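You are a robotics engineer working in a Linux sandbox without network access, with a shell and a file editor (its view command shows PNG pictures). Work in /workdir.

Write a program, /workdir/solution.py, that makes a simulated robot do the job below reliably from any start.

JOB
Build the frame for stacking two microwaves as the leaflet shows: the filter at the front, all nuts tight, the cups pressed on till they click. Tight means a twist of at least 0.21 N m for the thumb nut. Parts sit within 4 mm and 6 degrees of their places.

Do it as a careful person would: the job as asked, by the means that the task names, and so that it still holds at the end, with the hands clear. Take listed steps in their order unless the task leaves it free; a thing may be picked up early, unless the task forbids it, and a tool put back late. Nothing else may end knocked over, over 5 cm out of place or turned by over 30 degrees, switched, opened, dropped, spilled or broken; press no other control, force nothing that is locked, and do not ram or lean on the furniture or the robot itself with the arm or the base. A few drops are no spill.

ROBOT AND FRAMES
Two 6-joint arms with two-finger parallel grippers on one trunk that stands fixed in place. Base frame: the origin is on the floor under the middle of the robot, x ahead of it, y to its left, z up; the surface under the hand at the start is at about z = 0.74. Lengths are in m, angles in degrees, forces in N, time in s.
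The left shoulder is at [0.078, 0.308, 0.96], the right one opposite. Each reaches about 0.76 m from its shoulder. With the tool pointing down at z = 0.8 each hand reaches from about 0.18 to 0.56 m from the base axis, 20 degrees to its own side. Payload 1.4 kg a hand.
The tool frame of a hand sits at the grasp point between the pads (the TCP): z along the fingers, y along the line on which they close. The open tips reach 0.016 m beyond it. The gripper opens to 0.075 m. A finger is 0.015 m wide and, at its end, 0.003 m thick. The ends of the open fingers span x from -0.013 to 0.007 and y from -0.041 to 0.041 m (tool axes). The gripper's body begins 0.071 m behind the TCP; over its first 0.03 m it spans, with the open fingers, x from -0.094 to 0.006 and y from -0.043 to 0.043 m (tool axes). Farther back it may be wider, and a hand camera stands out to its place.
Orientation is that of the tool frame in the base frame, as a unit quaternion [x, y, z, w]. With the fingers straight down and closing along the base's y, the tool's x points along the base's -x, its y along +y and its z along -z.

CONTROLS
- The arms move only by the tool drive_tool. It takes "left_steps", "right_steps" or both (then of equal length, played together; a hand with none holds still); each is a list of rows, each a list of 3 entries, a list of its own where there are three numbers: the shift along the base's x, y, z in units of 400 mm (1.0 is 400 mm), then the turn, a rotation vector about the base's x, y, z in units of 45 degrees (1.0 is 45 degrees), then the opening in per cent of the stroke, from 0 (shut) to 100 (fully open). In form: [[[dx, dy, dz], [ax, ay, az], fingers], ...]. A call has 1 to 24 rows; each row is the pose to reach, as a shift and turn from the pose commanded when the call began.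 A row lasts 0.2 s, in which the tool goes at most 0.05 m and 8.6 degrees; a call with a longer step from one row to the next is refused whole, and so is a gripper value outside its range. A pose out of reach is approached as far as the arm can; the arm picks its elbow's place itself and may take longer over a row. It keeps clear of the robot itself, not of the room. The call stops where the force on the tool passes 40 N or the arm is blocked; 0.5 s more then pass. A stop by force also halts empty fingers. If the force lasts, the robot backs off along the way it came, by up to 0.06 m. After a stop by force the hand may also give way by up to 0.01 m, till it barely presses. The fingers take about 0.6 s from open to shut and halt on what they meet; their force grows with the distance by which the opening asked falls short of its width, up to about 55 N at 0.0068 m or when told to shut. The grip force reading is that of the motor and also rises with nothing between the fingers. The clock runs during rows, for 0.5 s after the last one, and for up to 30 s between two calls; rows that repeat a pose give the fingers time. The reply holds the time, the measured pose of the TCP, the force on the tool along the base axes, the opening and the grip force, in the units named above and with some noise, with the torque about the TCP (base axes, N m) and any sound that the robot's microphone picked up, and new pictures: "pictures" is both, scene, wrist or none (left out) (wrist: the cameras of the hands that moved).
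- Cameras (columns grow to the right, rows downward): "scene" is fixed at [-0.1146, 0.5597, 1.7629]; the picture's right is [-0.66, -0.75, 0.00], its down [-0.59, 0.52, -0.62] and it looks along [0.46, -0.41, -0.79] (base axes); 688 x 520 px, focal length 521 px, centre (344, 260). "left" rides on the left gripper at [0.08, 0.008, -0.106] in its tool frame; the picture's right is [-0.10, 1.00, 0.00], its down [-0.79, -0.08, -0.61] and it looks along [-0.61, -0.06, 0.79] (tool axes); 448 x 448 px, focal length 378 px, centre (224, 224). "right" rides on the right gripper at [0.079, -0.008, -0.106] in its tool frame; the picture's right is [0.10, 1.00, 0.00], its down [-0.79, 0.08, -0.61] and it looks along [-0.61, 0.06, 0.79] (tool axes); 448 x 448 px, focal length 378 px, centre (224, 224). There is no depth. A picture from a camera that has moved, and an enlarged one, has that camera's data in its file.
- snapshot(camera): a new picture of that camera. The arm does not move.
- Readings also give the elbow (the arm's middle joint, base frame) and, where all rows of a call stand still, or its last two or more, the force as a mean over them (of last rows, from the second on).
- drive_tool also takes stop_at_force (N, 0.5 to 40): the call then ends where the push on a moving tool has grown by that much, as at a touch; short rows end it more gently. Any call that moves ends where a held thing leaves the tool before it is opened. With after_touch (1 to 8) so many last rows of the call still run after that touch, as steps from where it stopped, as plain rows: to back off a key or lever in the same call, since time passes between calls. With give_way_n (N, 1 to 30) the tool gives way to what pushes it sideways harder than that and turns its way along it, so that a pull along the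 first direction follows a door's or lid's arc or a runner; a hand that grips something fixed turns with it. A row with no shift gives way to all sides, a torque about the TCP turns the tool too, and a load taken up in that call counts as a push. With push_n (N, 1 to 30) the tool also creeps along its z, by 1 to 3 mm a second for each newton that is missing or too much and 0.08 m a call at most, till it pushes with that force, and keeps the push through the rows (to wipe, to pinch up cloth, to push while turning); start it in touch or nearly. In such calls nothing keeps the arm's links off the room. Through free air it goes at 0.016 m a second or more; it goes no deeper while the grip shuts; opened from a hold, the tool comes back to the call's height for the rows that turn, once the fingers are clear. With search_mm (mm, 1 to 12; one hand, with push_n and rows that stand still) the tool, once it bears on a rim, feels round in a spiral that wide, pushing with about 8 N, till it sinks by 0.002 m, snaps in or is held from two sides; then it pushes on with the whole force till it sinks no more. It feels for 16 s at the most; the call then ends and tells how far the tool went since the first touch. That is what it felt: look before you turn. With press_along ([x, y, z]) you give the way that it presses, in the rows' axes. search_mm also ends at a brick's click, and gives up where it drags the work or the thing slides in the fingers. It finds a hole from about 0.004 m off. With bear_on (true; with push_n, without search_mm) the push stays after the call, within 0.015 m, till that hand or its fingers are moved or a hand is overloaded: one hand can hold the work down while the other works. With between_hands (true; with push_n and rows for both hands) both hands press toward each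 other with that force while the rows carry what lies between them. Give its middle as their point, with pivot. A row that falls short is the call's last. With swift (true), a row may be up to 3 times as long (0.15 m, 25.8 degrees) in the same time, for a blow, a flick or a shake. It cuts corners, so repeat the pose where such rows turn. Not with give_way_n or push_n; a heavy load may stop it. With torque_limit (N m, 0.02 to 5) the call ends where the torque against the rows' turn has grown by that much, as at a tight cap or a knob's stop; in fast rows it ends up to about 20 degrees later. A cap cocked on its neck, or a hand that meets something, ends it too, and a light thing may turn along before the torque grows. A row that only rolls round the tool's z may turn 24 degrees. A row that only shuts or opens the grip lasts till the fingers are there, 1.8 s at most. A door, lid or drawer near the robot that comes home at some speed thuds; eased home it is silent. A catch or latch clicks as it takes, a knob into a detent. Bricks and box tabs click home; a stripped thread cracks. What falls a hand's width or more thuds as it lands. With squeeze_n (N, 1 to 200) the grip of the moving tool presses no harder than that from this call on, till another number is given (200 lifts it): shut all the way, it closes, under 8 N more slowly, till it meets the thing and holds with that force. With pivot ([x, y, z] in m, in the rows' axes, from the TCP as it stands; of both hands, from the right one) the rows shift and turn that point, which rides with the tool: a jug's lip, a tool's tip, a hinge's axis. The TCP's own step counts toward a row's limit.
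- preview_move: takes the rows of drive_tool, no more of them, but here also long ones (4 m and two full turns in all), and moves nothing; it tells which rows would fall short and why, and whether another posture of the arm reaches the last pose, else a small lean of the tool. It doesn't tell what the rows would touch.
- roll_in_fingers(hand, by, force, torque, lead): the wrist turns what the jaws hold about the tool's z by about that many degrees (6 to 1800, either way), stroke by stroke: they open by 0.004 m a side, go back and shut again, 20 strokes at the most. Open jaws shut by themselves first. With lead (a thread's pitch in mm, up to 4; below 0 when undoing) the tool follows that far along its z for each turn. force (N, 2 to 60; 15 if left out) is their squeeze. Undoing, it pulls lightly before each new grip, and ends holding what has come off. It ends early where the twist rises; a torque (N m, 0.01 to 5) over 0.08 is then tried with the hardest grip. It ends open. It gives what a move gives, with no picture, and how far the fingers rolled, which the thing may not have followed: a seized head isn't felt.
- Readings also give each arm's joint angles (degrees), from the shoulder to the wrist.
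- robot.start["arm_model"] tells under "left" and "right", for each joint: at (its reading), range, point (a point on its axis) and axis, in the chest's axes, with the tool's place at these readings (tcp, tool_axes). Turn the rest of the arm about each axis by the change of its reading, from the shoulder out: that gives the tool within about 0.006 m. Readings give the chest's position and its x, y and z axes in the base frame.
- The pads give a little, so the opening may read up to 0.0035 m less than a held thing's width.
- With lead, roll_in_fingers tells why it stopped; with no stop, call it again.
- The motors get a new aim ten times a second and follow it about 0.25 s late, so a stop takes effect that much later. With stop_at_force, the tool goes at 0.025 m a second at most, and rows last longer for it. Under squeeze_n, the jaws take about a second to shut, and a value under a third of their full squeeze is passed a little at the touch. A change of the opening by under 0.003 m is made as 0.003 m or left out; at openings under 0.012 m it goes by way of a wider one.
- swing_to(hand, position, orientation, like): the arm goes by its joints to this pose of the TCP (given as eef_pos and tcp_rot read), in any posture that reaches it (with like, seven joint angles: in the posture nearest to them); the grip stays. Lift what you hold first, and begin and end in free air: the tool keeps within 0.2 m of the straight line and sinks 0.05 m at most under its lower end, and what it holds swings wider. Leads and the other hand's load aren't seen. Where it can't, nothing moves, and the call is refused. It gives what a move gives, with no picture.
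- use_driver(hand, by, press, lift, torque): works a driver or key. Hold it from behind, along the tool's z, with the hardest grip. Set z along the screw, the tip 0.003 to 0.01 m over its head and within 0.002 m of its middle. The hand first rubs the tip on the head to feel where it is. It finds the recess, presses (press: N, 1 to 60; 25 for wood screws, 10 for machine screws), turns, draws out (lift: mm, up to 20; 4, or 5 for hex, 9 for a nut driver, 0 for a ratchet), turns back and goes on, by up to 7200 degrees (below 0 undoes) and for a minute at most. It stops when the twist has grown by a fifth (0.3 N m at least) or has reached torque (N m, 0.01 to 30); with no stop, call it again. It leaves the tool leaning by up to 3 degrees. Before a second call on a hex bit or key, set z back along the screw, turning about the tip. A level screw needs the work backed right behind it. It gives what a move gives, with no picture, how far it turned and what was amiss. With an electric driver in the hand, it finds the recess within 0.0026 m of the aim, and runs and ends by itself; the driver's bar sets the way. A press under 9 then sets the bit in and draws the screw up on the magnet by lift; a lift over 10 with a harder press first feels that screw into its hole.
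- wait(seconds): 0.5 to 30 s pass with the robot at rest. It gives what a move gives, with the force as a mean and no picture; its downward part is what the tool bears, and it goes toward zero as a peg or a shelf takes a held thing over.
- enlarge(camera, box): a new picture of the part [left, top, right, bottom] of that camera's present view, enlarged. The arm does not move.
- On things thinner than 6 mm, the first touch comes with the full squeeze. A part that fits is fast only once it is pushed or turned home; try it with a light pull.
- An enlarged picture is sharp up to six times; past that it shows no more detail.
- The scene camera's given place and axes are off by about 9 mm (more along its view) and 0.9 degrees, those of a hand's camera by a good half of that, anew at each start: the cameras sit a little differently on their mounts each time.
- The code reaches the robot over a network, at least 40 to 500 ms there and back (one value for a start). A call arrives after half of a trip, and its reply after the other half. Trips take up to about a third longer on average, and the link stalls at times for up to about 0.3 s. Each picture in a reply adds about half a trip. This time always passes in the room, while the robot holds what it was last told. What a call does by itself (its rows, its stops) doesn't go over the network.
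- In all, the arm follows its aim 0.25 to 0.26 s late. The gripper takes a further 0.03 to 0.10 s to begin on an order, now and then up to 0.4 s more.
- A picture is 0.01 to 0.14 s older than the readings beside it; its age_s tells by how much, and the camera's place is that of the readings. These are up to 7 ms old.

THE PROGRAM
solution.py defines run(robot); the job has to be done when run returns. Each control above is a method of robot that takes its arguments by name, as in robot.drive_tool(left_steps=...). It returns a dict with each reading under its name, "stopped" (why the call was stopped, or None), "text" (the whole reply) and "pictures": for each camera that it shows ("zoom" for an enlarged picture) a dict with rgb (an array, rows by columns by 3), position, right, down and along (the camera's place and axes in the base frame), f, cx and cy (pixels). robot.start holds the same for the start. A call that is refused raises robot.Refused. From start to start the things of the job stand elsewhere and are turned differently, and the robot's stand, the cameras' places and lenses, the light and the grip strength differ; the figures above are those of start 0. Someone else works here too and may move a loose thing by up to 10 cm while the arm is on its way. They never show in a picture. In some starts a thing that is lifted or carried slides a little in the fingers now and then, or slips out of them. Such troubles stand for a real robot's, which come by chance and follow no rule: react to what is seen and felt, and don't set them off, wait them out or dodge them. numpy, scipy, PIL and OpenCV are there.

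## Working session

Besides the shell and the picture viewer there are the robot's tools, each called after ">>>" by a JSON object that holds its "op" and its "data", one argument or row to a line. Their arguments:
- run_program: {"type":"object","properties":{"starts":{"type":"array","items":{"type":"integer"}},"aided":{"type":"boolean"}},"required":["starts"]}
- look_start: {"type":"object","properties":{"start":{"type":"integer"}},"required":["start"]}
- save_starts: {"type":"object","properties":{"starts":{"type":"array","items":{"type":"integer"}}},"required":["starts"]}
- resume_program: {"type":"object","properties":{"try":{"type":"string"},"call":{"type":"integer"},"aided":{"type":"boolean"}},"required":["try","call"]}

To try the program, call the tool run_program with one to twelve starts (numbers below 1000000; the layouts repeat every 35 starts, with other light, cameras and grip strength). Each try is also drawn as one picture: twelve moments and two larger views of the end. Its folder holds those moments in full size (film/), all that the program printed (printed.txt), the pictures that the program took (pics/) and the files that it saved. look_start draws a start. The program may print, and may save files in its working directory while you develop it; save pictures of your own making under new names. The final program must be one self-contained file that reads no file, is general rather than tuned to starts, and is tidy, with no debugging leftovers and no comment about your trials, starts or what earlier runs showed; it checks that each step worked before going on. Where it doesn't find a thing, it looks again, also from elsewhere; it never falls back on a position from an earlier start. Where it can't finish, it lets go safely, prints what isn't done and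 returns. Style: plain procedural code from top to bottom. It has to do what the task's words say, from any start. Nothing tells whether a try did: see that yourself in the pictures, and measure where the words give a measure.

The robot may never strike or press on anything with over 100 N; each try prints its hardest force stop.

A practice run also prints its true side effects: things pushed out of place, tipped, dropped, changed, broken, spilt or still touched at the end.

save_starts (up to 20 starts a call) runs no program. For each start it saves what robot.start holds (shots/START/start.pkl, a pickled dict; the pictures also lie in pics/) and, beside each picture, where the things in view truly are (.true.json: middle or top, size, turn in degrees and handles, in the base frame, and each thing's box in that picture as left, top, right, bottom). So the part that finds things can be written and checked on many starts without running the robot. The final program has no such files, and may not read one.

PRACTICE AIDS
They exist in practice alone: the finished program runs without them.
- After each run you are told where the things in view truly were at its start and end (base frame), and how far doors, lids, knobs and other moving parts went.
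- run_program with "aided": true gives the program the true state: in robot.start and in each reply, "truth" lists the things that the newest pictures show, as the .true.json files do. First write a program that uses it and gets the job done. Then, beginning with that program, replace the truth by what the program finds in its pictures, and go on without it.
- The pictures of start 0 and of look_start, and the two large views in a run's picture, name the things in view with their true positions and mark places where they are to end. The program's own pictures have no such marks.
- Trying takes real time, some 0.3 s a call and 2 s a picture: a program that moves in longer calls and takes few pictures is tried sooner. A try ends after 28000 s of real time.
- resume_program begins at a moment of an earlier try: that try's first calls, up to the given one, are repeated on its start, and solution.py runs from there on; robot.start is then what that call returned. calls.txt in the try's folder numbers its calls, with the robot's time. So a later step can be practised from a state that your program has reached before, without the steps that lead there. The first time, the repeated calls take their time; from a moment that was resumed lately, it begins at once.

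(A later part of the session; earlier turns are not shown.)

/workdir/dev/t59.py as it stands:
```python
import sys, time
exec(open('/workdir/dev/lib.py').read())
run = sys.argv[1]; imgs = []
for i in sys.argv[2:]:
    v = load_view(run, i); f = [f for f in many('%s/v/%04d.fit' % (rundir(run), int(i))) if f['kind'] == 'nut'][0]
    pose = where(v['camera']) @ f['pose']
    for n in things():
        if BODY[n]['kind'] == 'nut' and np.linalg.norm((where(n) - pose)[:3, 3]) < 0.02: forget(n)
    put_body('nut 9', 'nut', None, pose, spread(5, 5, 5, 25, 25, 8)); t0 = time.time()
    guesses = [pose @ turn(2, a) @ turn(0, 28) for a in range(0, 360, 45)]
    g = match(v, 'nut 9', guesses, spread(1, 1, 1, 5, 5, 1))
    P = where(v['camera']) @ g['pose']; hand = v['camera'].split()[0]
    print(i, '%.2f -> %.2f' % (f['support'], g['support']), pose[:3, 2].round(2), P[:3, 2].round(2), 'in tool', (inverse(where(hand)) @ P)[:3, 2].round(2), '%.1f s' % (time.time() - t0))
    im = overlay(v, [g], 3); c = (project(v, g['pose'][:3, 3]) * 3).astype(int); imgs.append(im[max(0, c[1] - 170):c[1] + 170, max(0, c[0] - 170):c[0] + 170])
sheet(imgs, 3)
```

View /workdir/m.png

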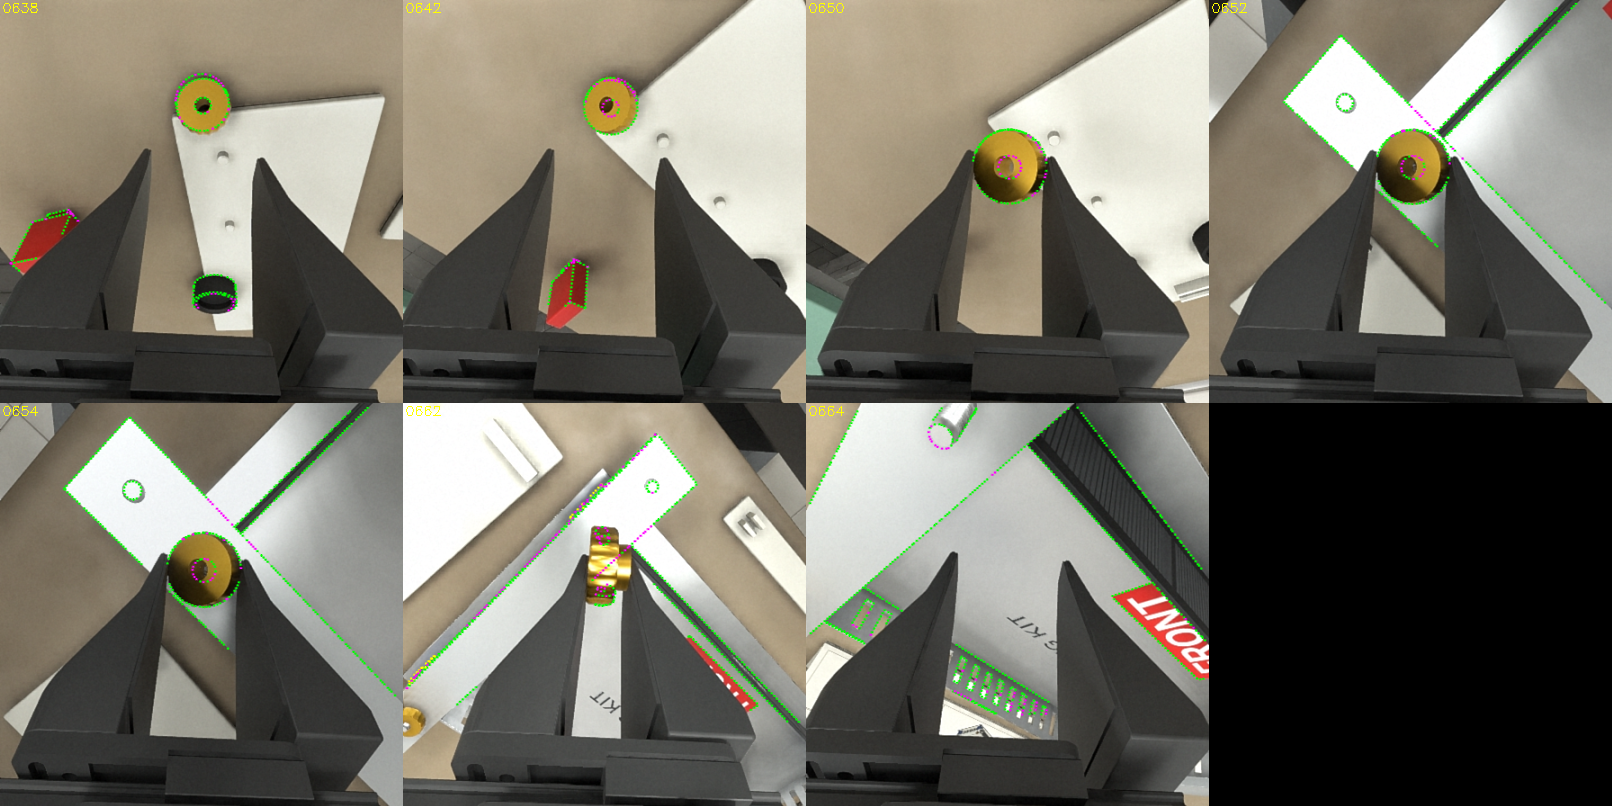

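```bash
cd /workdir; sed -i "s/    for n in things():/    for a in ARM.values(): a['held'] = None\n    for n in things():/; s/turn(0, 28) for a in range(0, 360, 45)\]/turn(0, t) for a in range(0, 360, 45) for t in (18, 36)]/" dev/t59.py; python3 dev/t59.py 052_start49 638 640 642 650 652 654
```

```text
638 0.78 -> 0.86 [-0.2   0.12  0.97] [-0.55  0.11  0.83] in tool [ 0.45 -0.01 -0.89] 0.5 s
640 0.69 -> 0.80 [-0.2   0.22  0.96] [-0.46  0.1   0.88] in tool [ 0.36 -0.12 -0.92] 0.5 s
642 0.67 -> 0.80 [-0.22  0.12  0.97] [-0.28  0.27  0.92] in tool [ 0.35 -0.02 -0.94] 0.5 s
650 0.75 -> 0.79 [-0.47  0.3   0.83] [-0.47  0.42  0.78] in tool [ 0.53  0.07 -0.85] 0.6 s
652 0.77 -> 0.76 [-0.01  0.03  1.  ] [0.01 0.15 0.99] in tool [ 0.54  0.07 -0.84] 0.6 s
654 0.79 -> 0.77 [0.01 0.01 1.  ] [-0.08  0.11  0.99] in tool [ 0.58 -0.02 -0.82] 0.6 s
```

View /workdir/m.png

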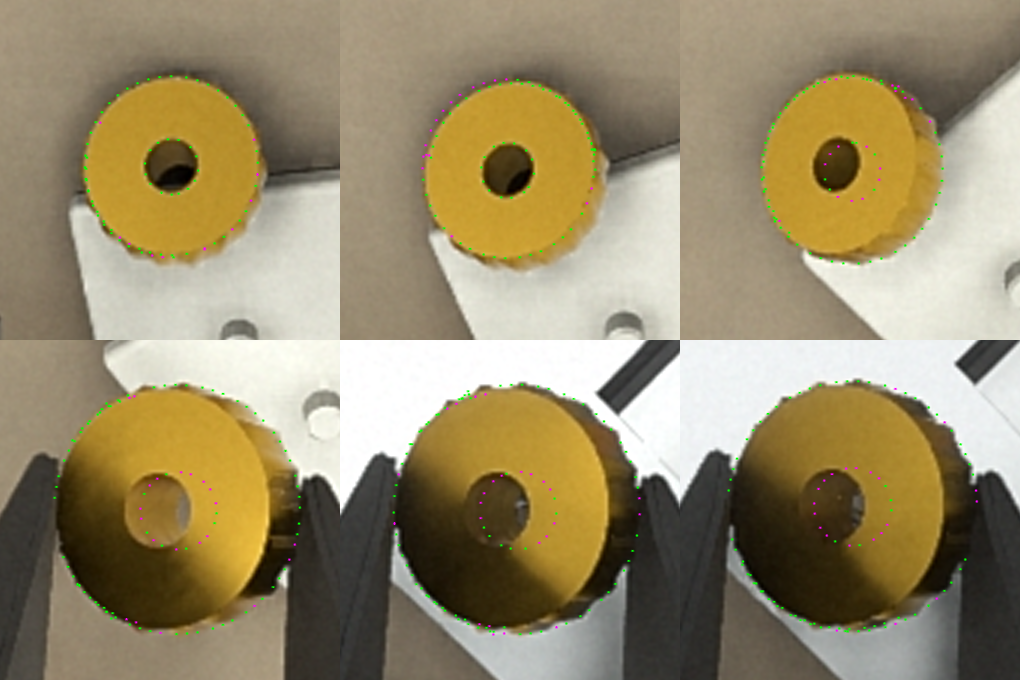

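```bash
cd /workdir; wc -l src/*; cat src/80_handling.py
```

```text
   165 src/10_geometry.py
   189 src/20_shapes.py
   219 src/30_filter.py
   271 src/40_vision.py
   216 src/45_discover.py
   343 src/50_motion.py
   131 src/60_survey.py
   151 src/70_grasps.py
   319 src/80_handling.py
   429 src/85_fitting.py
    95 src/87_nuts.py
    17 src/88_cups.py
   151 src/90_job.py
  2696 total
# ---------------------------------------------------------------- picking up and putting down

STILL = spread(0.1, 0.1, 0.1, 0.1, 0.1, 0.1)
NUDGES = [STILL, spread(3, 3, 3, 3, 1, 1)]


def follow_plate(view):
    """Notices when the arm, or the plate with all that is on it, is not quite where it is expected."""
    hand, best = BODY[view['camera']]['parent'], (-math.inf,)
    suspects = [(cost, 90, hand, np.diag(WANDER * times) ** 2) for cost, times in ((0.0, 0), (0.04, 5), (0.1, 10))]
    for cost, enough, name, push in suspects + [(0.25, 300, 'plate', spread(12, 12, 0.5, 0.05, 0.05, 2.5))]:
        if best[0] > 0.94 - cost:
            break
        loosen(name, push)
        fit = match(view, 'plate', riders=built())
        loosen(name, -push)
        if not fit:
            break
        score = fit['support'] - 0.004 * fit['surprise'] ** 2 - cost * max(1, enough / fit['count'])
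        if score > best[0] and (not cost or fit['support'] > 0.75):
            best = score, name, push, fit
    if len(best) > 1 and best[2].any():
        _, name, push, fit = best
        dbg_log('FOLLOW %s %.1f' % (name, math.sqrt(push[0, 0]) / MM), '%.2f n %d sur %.1f' % (fit['support'], fit['count'], fit['surprise']), fmt(untwist(inverse(inverse(where(view['camera'])) @ where('plate')) @ fit['pose'])))  #dbg
        loosen(name, push)
        blur = np.linalg.inv(np.eye(6) + fit['information'] @ spread(0.4, 0.4, 0.4, 0.1, 0.1, 0.1))
        fuse('plate', view['camera'], fit['pose'], blur @ fit['information'], blur @ fit['pull'])


def register(view):
    """Ties a picture to the plate and to what is built on it."""
    follow_plate(view)
    sight(view, 'plate', support=0.75)
    for name in built():
        sight(view, name, support=0.75)


def nearest(kind, point, reach=math.inf):
    """The loose part of a kind that is nearest to a point, those on the same side first; or None."""
    distances = {name: np.linalg.norm((where(name)[:3, 3] - point) * (1, 2, 0)) for name in loose(kind)}
    return min((name for name in distances if distances[name] < reach), key=distances.get, default=None)


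def inspect(view, name):
    """Fits a loose part anew from a close view; gives the name that it then has."""
    kind, pose = BODY[name]['kind'], where(name)
    if kind not in COLOUR or pose[2, 3] > TABLE + 0.045:
        register(view)
        if track(view, name, NUDGES) is False:
            raise lost(name, 'is not where it was')
        return name
    share, seen = colour_share(view, name, pose)
    if seen < 0.75 and (share > 0.6 or seen < 0.1):
        register(view)
        sight(view, name)
        return name
    forget(name)
    register(view)
    review(view, [kind])
    name = nearest(kind, pose[:3, 3], 0.06)
    if not name:
        name = new_name(kind)
        put_body(name, kind, None, pose, spread(3, 3, 2, 2, 2, 4))
        if share < 0.5 or not sight(view, name, support=0.7):
            raise lost(name, 'is not where it was')
    review(view, [other for other in COLOUR if other != kind])
    return name


def look_near(robot, point, distance, more_yaw, name=None):
    """A picture of a point by the hand on its side, or None."""
    hand = 'left' if point[1] > 0 else 'right'
    park(robot, OTHER[hand])
    return look_from_shoulder(robot, hand, point, distance, name, more_yaw)


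def ends_of(name):
    """The points of a long part that go into or over something, in the room."""
    return moved(where(name), np.array(FIT[BODY[name]['kind']][0]) * MM * (1, 1, 0))


def look_over(robot, name):
    """Measures both ends of a loose long part, from aslant; True if it is there."""
    pose, found = where(name), []
    lengthwise = BODY[name]['kind'] in PANELS and abs(pose[0, 0]) > 0.7
    for point, s in zip(ends_of(name), (1, -1)):
        view = look_near(robot, point * 0.7 + pose[:3, 3] * 0.3, 0.3, 55 * s * lengthwise, name)
        if view:
            register(view)
            found.append(track(view, name, NUDGES))
    return any(found) and False not in found


def move(robot, hand, tool):
    """Goes to a tool pose through free air, with the other hand out of the way if need be."""
    q = solve(hand, tool)
    if q is None or not go(robot, hand, q):
        park(robot, OTHER[hand])
        if q is None or not go(robot, hand, q):
            raise Setback('the %s hand finds no way' % hand)


def withdraw(robot, hand, height):
    """Lifts the tool straight up as far as it can, up to a height."""
    for share in (1, 0.85, 0.7, 0.5, 0.3):
        goal = shift(z=height * share) @ where(hand)
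        if joint_room(hand, solve(hand, goal)) > -1:
            return glide(robot, hand, goal, 0.012)


def in_tool_axes(inside, cov):
    """A held part's covariance in its own axes from one in the tool's axes, about the point between the fingertips."""
    carry = adjoint(inverse(inside) @ shift(z=0.008))
    return carry @ cov @ carry.T


def preferred_grasp(name, hand, hands, ends):
    """The best grasp by one hand if that is among the hands and has any, else by the others."""
    choice = hand in hands and choose_grasp(name, [hand], ends)
    return choice or choose_grasp(name, [other for other in hands if other != hand], ends)


def aim_at(robot, name, place, hands, relay):
    """Brings a hand before a part, and looks at it till the choice of a grasp holds; gives its name and that choice."""
    kind, hand = BODY[name]['kind'], None
    for attempt in range(6):
        choice = not relay and preferred_grasp(name, hand, hands, goal_choices(name, place))
        if not choice and kind in COLOUR:
            choice = preferred_grasp(name, hand, SIDE, relay_choices(name, place))
        if choice:
            hand, before = choice[0], standoff(choice[1])
            off = max(np.abs(miss(hand, before, (0, 0, 0))).max() / 0.01, angle_between(where(hand), before) / 6)
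            if attempt and off < 1 + attempt:
                return name, choice
            park(robot, OTHER[hand])
            want_opening(hand, choice[4])
            move(robot, hand, before)
            name = inspect(snapshot(robot, hand), name)
        elif attempt < 2:
            view = look_near(robot, where(name)[:3, 3], 0.22, 40 - 80 * attempt, name)
            name = inspect(view, name) if view else name
        else:
            break
    raise lost(name, 'is out of reach')


def draw_out(robot, hand):
    """Takes a leaning panel out so that its stand stays behind: righted if the arm can do that, else drawn the way it leans."""
    panel = where(ARM[hand]['held'])
    lean, foot = panel[:3, 2] * (1, 1, 0), moved(panel, (0, 0, -0.024))
    scene, balls = bundle(fixtures(hand, floor=0.0)), tool_balls(ARM[hand]['opening'], load_of(hand))
    ways = [(away, height, 1) for away, height, _ in block((0, 0.03, 0.06), (0.035, 0.055), (0,))]
    for away, height, righting in ways + [(0.11 * share, 0.035, 0.35 * share) for share in (1, 0.8, 0.6, 0.4, 0.2, 0)]:
        goal = about(foot, height * UP + away * lean, righting * np.cross(lean, UP)) @ where(hand)
        postures = [solve(hand, between(where(hand), goal, share)) for share in (0.5, 1)]
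        if all(joint_room(hand, q) > 0 and clearance(hand, q, scene, balls) > room for q, room in zip(postures, (0, 4 * MM))):
            break
    dbg_log('draw out', away, height, righting, lean)  #dbg
    glide(robot, hand, goal, 0.006)


def pull_clear(robot, hand):
    """Draws a rail out from under the robot's base, if its end reaches there."""
    under = 0.175 - moved(where(ARM[hand]['held']), SHAPE['rail']['corners'])[:, 0].min()
    if under > 0:
        glide(robot, hand, shift(z=0.01) @ where(hand), 0.004)
        glide(robot, hand, shift(x=under) @ where(hand), 0.006)


def pick(robot, name, place, hands, relay=False):
    """Takes up a part with a grasp that serves its place, or else a relay; gives the hand that holds it."""
    name, (hand, tool, inside, width, opening) = aim_at(robot, name, place, hands, relay)
    kind, arm = BODY[name]['kind'], ARM[hand]
    want_opening(hand, opening)
    glide(robot, hand, between(tool, standoff(tool), 0.8), 0.01)
    glide(robot, hand, shift(z=0.002) @ tool @ shift(z=-0.015), 0.008, 0)
    glide(robot, hand, tool, 0.006)
    hover(robot, hand, tool, [(0, 0, FINGERTIP)], 1.7 * MM, 2, shift(*-RETREAT * tool[:3, 2]))
    if np.abs(miss(hand, tool, (0, 0, FINGERTIP))).max() > 7 * MM:
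        arm['margin'] += 1.5 * MM * (not arm['synced'])
        glide(robot, hand, standoff(tool), 0.01)
        raise Setback('the fingers do not get round a %s' % kind)
    set_grip(robot, hand, 0, 2, squeeze_n=SQUEEZE[kind])
    dbg_log('closed', name, '%.1f of %.1f' % (ARM[hand]['opening'] / MM, width / MM), ARM[hand]['squeeze'], fmt(untwist(inverse(tool) @ where(hand))))  #dbg
    if not max(0.72 * width - 1.5 * MM, 1.2 * MM) < arm['opening'] < width + 5 * MM:
        set_grip(robot, hand, opening, 1)
        glide(robot, hand, standoff(tool), 0.01)
        raise lost(name, 'is not between the fingers')
    inside = twist(untwist(inverse(where(hand)) @ tool) * (1, 0, 1, 0, 1, 0)) @ inside
    unsure = spread(1.5, 1, 1.2, 3, 3, 5) if kind in COLOUR else spread(3, 0.5, 3, 1, 2, 0.5)
    put_body(name, kind, hand, inside, in_tool_axes(inside, unsure))
    arm.update(held=name, taken=where(hand), planned=inside)
    if kind in PANELS:
        draw_out(robot, hand)
    elif kind == 'rail':
        pull_clear(robot, hand)
    withdraw(robot, hand, RISE[kind] - 0.035 if kind in PANELS else max(0.06, RISE[kind]))
    dbg_log('lifted', (ARM[hand]['read'] - ARM[hand]['command'])[:3, 3] / MM, miss(hand, shift(z=max(0.06, RISE[kind])) @ tool, (0, 0, 0)) / MM, ARM[hand]['force'])  #dbg
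    measure_held(robot, hand)
    return hand


def edge_on(view, name, fit):
    """What is left of a panel's fit when it is seen from above: only the plane through the eye and its top edge."""
    top, along = np.array([0, 0, 0.024]), np.array([1.0, 0, 0])
    ray = (inverse(fit['pose'])[:3, 3] - top) * (0, 1, 1)
    across = np.cross(along, ray)
    free = np.array([[*along, 0, 0, 0], [*ray, 0, 0, 0], [*np.cross(top, along), *along], [*np.cross(top, across), *across]])
    blur = np.linalg.inv(np.eye(6) + fit['information'] @ free.T @ free * 10)
    return dict(fit, information=blur @ fit['information'], pull=blur @ fit['pull'], surprise=0.0)


def overhang(view, name, pose):
    """How far the filter's dark face lies along it from a pose in the camera's frame; nil unless that is plain to see."""
    slides, xs = np.arange(-100, 101) * 2 * MM, np.arange(-207, 208) * 2 * MM
    near = math.copysign(1.5 * MM, inverse(pose)[1, 3])
    lines = [block(xs, (y,), (z,)) for y, z in ((-near, 0.024), (near, -0.024), (near, 0.017), (near, -0.012))]
    seen = [in_picture(view, moved(pose, line)) & in_sight(view, moved(where(view['camera']) @ pose, line), name) for line in lines]
    tones = sample(view['tones'], np.array([project(view, moved(pose, line)) for line in lines[2:]]))[..., 0].min(axis=0)
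    within, votes = seen[2] & (np.abs(xs) < 0.215), 0
    if within.sum() < 10:
        return 0.0
    dark = tones < 1.5 * np.percentile(tones[within], 40) + 15
    for line, shown in zip(lines[:2], seen):
        gaps, strength = nearest_edges(view, *edge_geometry(view, pose, line, np.eye(3)[0])[:2], 3)
        votes = votes + 0.5 * shown * (strength > 2) * (np.abs(gaps) < 1.5)
    scores = np.convolve(np.where(dark, votes ** 2, -1.0 * seen[2] * seen[3]), np.ones(215), 'valid') - 120 * np.abs(slides)
    return slides[np.argmax(scores)] if scores.max() > scores[100] + 8 else 0.0


def track(view, name, shifts, support=0.5, may_slide=True):
    """Measures a body that may have shifted by one of some covariances, the least first; as sight does otherwise."""
    body, fits = BODY[name], []
    own_view = view['camera'].split()[0] == body['parent']
    for rank, cov in enumerate(shifts):
        loosen(name, cov)
        fit = match(view, name)
        loosen(name, -cov)
        if fit and body['kind'] in PANELS and own_view:
            fit = edge_on(view, name, fit)
        if fit and fit['surprise'] < 5:
            fits.append((fit['support'] - 0.002 * fit['surprise'] ** 2 - 0.05 * rank, rank, fit))
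        if not fit or fits and max(fits)[0] > 0.9 - 0.05 * rank:
            break
    if not fits:
        dbg_sight(view, name, fit, False)  #dbg
        return fit and False
    _, rank, fit = max(fits)
    dbg_sight(view, name, dict(fit, note='rank %d' % rank), fit['support'] > support)  #dbg
    if may_slide and body['kind'] == 'filter' and body['parent'] != 'plate' and not own_view and fit['support'] > 0.4:
        slide = overhang(view, name, fit['pose'])
        if slide:
            dbg_log('SLIDE', slide)  #dbg
            body['pose'] = body['pose'] @ shift((inverse(where(name)) @ where(view['camera']) @ fit['pose'])[0, 3] + slide)
            loosen(name, spread(4, 1, 1, 0, 0, 0))
            return track(view, name, shifts, support, False)
    if fit['support'] > support:
        loosen(name, shifts[rank])
        fuse(name, view['camera'], fit['pose'], fit['information'], fit['pull'])
    return bool(fit['support'] > support)


def measure_held(robot, hand, view=None):
    """Makes sure that the hand still has its part, and measures it in a picture, by default the hand's own."""
    name = ARM[hand]['held']
    kind = BODY[name]['kind']
    view = view or snapshot(robot, hand)
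    if ARM[hand]['opening'] < 1.2 * MM:
        raise lost(name, 'slipped out of the fingers')
    register(view)
    scale = np.array([1, 0.3, 1, 1, 3, 1] if kind in COLOUR else [1, 0.1, 1, 0.2, 0.7, 0.05])
    shifts = [in_tool_axes(BODY[name]['pose'], spread(*scale * mm)) for mm in (0.2, 2, 6)]
    if track(view, name, shifts, 0.3 if kind == 'cup' else 0.5) is False and kind in COLOUR:
        raise Setback('the %s in the hand cannot be made out' % kind)


def release(robot, hand, parent):
    """Lets go of a part that is borne by something else, and draws back; gives its name."""
    arm = ARM[hand]
    name = arm['held']
    attach(name, parent)
    arm['held'] = None
    relax(robot, hand)
    set_grip(robot, hand, arm['opening'] + 0.012, 1)
    loosen(name, spread(1.5, 1.5, 3, 2, 2, 3) if BODY[name]['kind'] in COLOUR else spread(1.5, 1, 5, 2, 0.7, 0.3))
    withdraw(robot, hand, 0.06)
    return name


def reachable_end(hand, choices):
    """Of some (cost, pose) for the held part, the best one, in the plate's frame; or None."""
    name = ARM[hand]['held']
    scene = bundle(fixtures(hand, floor=0.0))
    end = best_pose(hand, choices, inverse(BODY[name]['pose']), ARM[hand]['opening'] + 0.006, scene,
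                    RISE[BODY[name]['kind']], slack=1.0)[1]
    return None if end is None else inverse(where('plate')) @ end


def tool_for(hand, end, height):
    """The tool pose that holds the part at a height over an end given in the plate's frame."""
    return shift(z=height) @ where('plate') @ end @ inverse(BODY[ARM[hand]['held']]['pose'])


def set_down(robot, hand, place):
    """Puts the held part on a free spot of the plate if it is small and there is one, else back where it was taken."""
    name = ARM[hand]['held']
    kind = BODY[name]['kind']
    end = reachable_end(hand, relay_choices(name, place)) if kind in COLOUR else None
    if end is None:
        end = inverse(where('plate')) @ ARM[hand]['taken'] @ BODY[name]['pose']
    move(robot, hand, tool_for(hand, end, RISE[kind]))
    register(snapshot(robot, hand))
    glide(robot, hand, tool_for(hand, end, 0.015), 0.008)
    hover(robot, hand, tool_for(hand, end, 0.012), [(0, 0, 0)], (3 if kind in COLOUR else 1) * MM, 3)
    sink(robot, hand, 0.013 + miss(hand, tool_for(hand, end, 0.008), (0, 0, 0))[2])
    name = release(robot, hand, None)
    inspect(snapshot(robot, hand), name)
```

```bash
cd /workdir; cat src/90_job.py src/87_nuts.py
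```

```text
# ---------------------------------------------------------------- the job

def corners(x, z):
    return [shift(s * x, y, z) for y in (0.23, -0.23) for s in (1, -1)]


def sides(x, z):
    return [shift(x, y, z) for y in (0.23, -0.23)]


# The leaflet's steps, with the places in the plate's frame; its x axis points away from the front.
STEPS = [(kind, place) for kind, places in (
    ('pillar', corners(0.13, 0.028)),
    ('long vent', [shift(0.13, 0, 0.027) @ turn(2, 90)]),
    ('short vent', sides(0, 0.027)),
    ('filter', [shift(-0.13, 0, 0.027) @ turn(2, 90)]),
    ('rail', sides(0, 0.058)),
    ('nut', corners(0.13, 0.07075)),
    ('cup', corners(0.18, 0.0725)),
    ('stop', sides(0.21675, 0.0785)),
) for place in places]
# How far over its place a part rests before it is made fast, and what makes it fast.
FASTENING = {'nut': (7.3 * MM, tighten), 'cup': (MM, press_on)}


def holder():
    return next((hand for hand in SIDE if ARM[hand]['held']), None)


def put_on(robot, kind, place):
    """Fetches a part of a kind and brings it to rest at a place on the plate; gives its name."""
    for _ in range(4):
        if not holder():
            name = find(robot, kind, place)
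            if is_engaged(name, place):
                attach(name, 'plate')
                with contextlib.suppress(Setback):
                    confirm(robot, None, name, place)
                    return name
            pick(robot, name, place, hands_for(place))
        hand = holder()
        name = ARM[hand]['held']
        end = reachable_end(hand, goal_choices(name, place))
        if kind in PANELS and (end is None or angle_between(BODY[name]['pose'], ARM[hand]['planned']) > 12):
            straighten(robot, hand, place)
            end = reachable_end(hand, goal_choices(name, place))
        if end is not None:
            return (fit_small if kind in COLOUR else fit_long)(robot, hand, place, end)
        if kind not in PANELS:
            set_down(robot, hand, place)
    raise Setback('a %s cannot be taken so that it fits' % kind)


def back_off(robot):
    """Frees the empty hands from whatever they may touch."""
    for hand, arm in ARM.items():
        if not arm['held'] and clearance(hand, true_joints(hand), obstacles(hand), tool_balls(arm['opening'])) < 0:
            with contextlib.suppress(Setback):
                relax(robot, hand)
                if arm['grip'] == 0 and arm['opening'] > 2 * MM:
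                    set_grip(robot, hand, arm['opening'] + 0.012, 1)
                withdraw(robot, hand, 0.05)


def install(robot, kind, place):
    """Does one step of the leaflet, beginning anew after a setback, and with a new grasp after three with the same."""
    proud, fasten = FASTENING.get(kind, (0.0, None))
    name, in_hand = None, 0
    for tries_left in range(11, -1, -1):
        try:
            if in_hand == 3 and kind not in PANELS:
                set_down(robot, holder(), place)
            name = name or put_on(robot, kind, place @ shift(z=proud))
            if fasten:
                hand = hands_for(place)[0]
                fasten(robot, hand, name, place)
                loosen(name, spread(0.3, 0.3, 1, 1, 1, 0))
                accept(name, place, check_seat(robot, hand, name, place))
            return
        except Setback as setback:
            dbg_log('SETBACK', setback)  #dbg
            dbg_setback()  #dbg
            back_off(robot)
            loosen('plate', spread(1, 1, 0.3, 0.05, 0.05, 0.15))
            name = name if name in built() else None
            in_hand = in_hand % 3 + 1 if holder() else 0
            if not tries_left:
                raise setback


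def bring_stop_near(robot, place):
    """Moves a stop onto the plate if the finished frame would leave no way to take and fit it; True if there is one."""
    frame = [placed(planes, where('plate') @ spot) for kind, spot in STEPS if kind != 'stop'
             for planes in SHAPE[kind]['solids']]
    for _ in range(6):
        try:
            if not holder():
                name = find(robot, 'stop', place)
                if choose_grasp(name, hands_for(place), goal_choices(name, place), frame):
                    return True
                pick(robot, name, place, SIDE, relay=True)
            set_down(robot, holder(), place)
        except Setback as setback:
            dbg_log('SETBACK', setback)  #dbg
            back_off(robot)
            if 'out of reach' in str(setback) and not holder():
                break
    return False


def get_bearings(robot):
    """Calibrates on the plate and finds the parts, beginning anew after a setback."""
    for tries_left in range(2, -1, -1):
        try:
            calibrate(robot)
            return survey(robot)
        except Setback as setback:
            dbg_log('SETBACK', setback)  #dbg
            reset_filter(robot.start)
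            if not tries_left:
                raise setback


def run(robot):
    start_filter(robot.start)
    left, awkward = list(STEPS), [place for kind, place in STEPS if kind == 'stop']
    JOB.update(left=left, awkward=awkward); was = resumed(robot); left, awkward = JOB.setdefault('left', STEPS[len(JOB.get('parts', ())):]), JOB['awkward']  #dbg
    try:
        get_bearings(robot)
        while left:
            kind, place = left[0]
            checkpoint(robot, '%d %s' % (len(STEPS) - len(left) + 1, kind))  #dbg
            if len(STEPS) - len(left) in (0, 5, 7, 8, 9):
                awkward[:] = [spot for spot in awkward if not bring_stop_near(robot, spot)]
            install(robot, kind, place)
            left.pop(0)
        print('The frame is built.')
        log('ALL DONE')  #dbg
    except Setback as setback:
        print('Stopped because %s. Not fitted: %s.' % (setback, ', '.join(kind for kind, _ in left)))
        log('FAILED', setback)  #dbg
        with contextlib.suppress(Setback):
            if holder():
                set_down(robot, holder(), left[0][1])
    except Exception:  #dbg
        log('FAILED', traceback.format_exc())  #dbg
    for hand in SIDE:
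        with contextlib.suppress(Setback):
            park(robot, hand)


# ---------------------------------------------------------------- running a nut down

PITCH = 1.25 * MM
NUT_OPENING = 0.05
BENT = 48  # an elbow that reads less is too nearly straight for a stroke
STROKE_STEP = np.array([8, 8, 8, 12, 21, 21])  # the most that each joint turns in a row


def on_nut(centre, yaw, tilt):
    """The tool pose that pinches the rim of an upright nut."""
    return shift(*centre) @ shift(z=2.5 * MM) @ pointing(yaw, tilt) @ shift(3 * MM, 0, 5 * MM - FINGERTIP)


def plan_strokes(hand, name, centre):
    """The tilt of the tool, and the first and last yaw, of the longest clockwise stroke round a nut."""
    scene, balls = bundle(fixtures(hand, [name], 0.0)), tool_balls(NUT_OPENING)
    facing = math.atan2(centre[1] - 0.3 * SIDE[hand], centre[0] - 0.06) / DEG
    best = (0, 0, [])
    for tilt in range(0, 46, 5):
        yaws = []
        for yaw in facing + np.arange(120, -121, -7.5):
            low, high = (solve(hand, on_nut(centre + (0, 0, z), yaw, tilt)) for z in (0, 0.015))
            free = (min(joint_room(hand, low), joint_room(hand, high)) > 5 and as_read(hand, low)[2] > BENT
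                    and clearance(hand, low, scene, balls) > 0)
            yaws = yaws + [yaw] if free else []
            spare = max(0, len(yaws) - 23)
            some = yaws[spare // 2:][:23]
            best = max(best, (len(some) + 0.01 * spare - abs(tilt - 15) / 8, tilt, some))
    _, tilt, yaws = best
    if len(yaws) < 7:
        raise Setback('a nut is out of reach')
    return tilt, yaws[0], yaws[-1]


def stroke(robot, hand, centre, tilt, start, stop, opening, **options):
    """Sets the grip, then swings the tool round a nut from one yaw to another."""
    want_opening(hand, opening)
    postures = postures_for(hand, [on_nut(centre, yaw, tilt) for yaw in np.linspace(start, stop, 61)])
    rows = np.cumsum(np.abs(np.diff(postures, axis=0) / STROKE_STEP).max(axis=1))
    marks = np.linspace(0, rows[-1], int(rows[-1]) + 2)[1:]
    postures = [postures[np.argmin(np.abs(rows - mark)) + 1] for mark in marks]
    if send(robot, hand, [ARM[hand]['command']] + commands(hand, postures, 3.0), 1, swift=True, **options)['stopped']:
        raise Setback('the hand is stopped at a nut')


def twist_home(robot, hand, centre, tilt, start, stop, idle):
    """Turns a nut on in small steps with a firm grip; gives whether it is then tight, and the yaw reached."""
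    set_grip(robot, hand, 0, 1, squeeze_n=42)
    twists = [0.0]
    for yaw in np.arange(start - 4, max(stop, start - 60), -4):
        send(robot, hand, commands(hand, postures_for(hand, [on_nut(centre, yaw, tilt)]), 1.0), 2)
        twists.append(ARM[hand]['twist'] - idle)
        if twists[-1] > 0.37 or min(twists[-2:]) > 0.3:
            break
    dbg_log('twists', '%.2f' % idle, np.round(twists, 2), ARM[hand]['opening'] / MM, ARM[hand]['squeeze'])  #dbg
    return ARM[hand]['opening'] > 0.02 and (twists[-1] > 0.37 or sorted(twists)[-2] > 0.28), yaw


def tighten(robot, hand, name, place):
    """Runs a nut down its thread, with a grip so light that it slips at the seat, and then twists it tight."""
    seat = (where('plate') @ place)[:3, 3]
    tilt, start, stop = plan_strokes(hand, name, seat)
    dbg_log('strokes', tilt, start - stop)  #dbg
    advance = PITCH * (start - stop) / 360
    height, trim, idle = offsets(name, place)[0, 2], np.zeros(3), []
    want_opening(hand, NUT_OPENING)
    move(robot, hand, on_nut(seat + (0, 0, 0.03), start, tilt))
    glide(robot, hand, on_nut(seat + (0, 0, height + 2 * MM), start, tilt), 0.005)
    for number in range(int(0.02 / advance)):
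        if number % 5 == 0:
            view = snapshot(robot, hand)
            register(view)
            if track(view, name, [spread(0.3, 0.3, 3, 1, 1, 0)]) and abs(offsets(name, place)[0, 2] - height) > 2.2 * MM:
                height = offsets(name, place)[0, 2]
            seat = (where('plate') @ place)[:3, 3]
        centre = seat + (0, 0, max(height, 0))
        off = miss(hand, on_nut(centre, start, tilt), (0, 0, FINGERTIP))
        trim = np.clip(trim - 0.4 * off * (number > 0), -6 * MM, 6 * MM)
        if np.abs(off).max() > 3 * MM:
            hover(robot, hand, on_nut(centre, start, tilt), [(0, 0, FINGERTIP)], 1.5 * MM, 2)
        stroke(robot, hand, centre - (0, 0, 1.5 * MM), tilt, start, stop, 0, squeeze_n=12)
        dbg_log('stroke', number, '%.1f' % (height / MM), (off / MM).round(1), '%.1f' % (ARM[hand]['opening'] / MM), ARM[hand]['squeeze'], ARM[hand]['twist'], ARM[hand]['force'])  #dbg
        idle.append(ARM[hand]['twist'])
        height -= advance
        stroke(robot, hand, centre + trim - (0, 0, advance * (height > 0)), tilt, stop, start, NUT_OPENING)
        if height < -0.4 * MM:
            tight, yaw = twist_home(robot, hand, seat, tilt, start, stop, np.clip(np.median(idle), 0, 0.15))
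            relax(robot, hand)
            stroke(robot, hand, seat + trim, tilt, yaw, start, NUT_OPENING)
            if tight:
                return withdraw(robot, hand, 0.04)
    withdraw(robot, hand, 0.04)
    raise Setback('a nut does not get tight')
```

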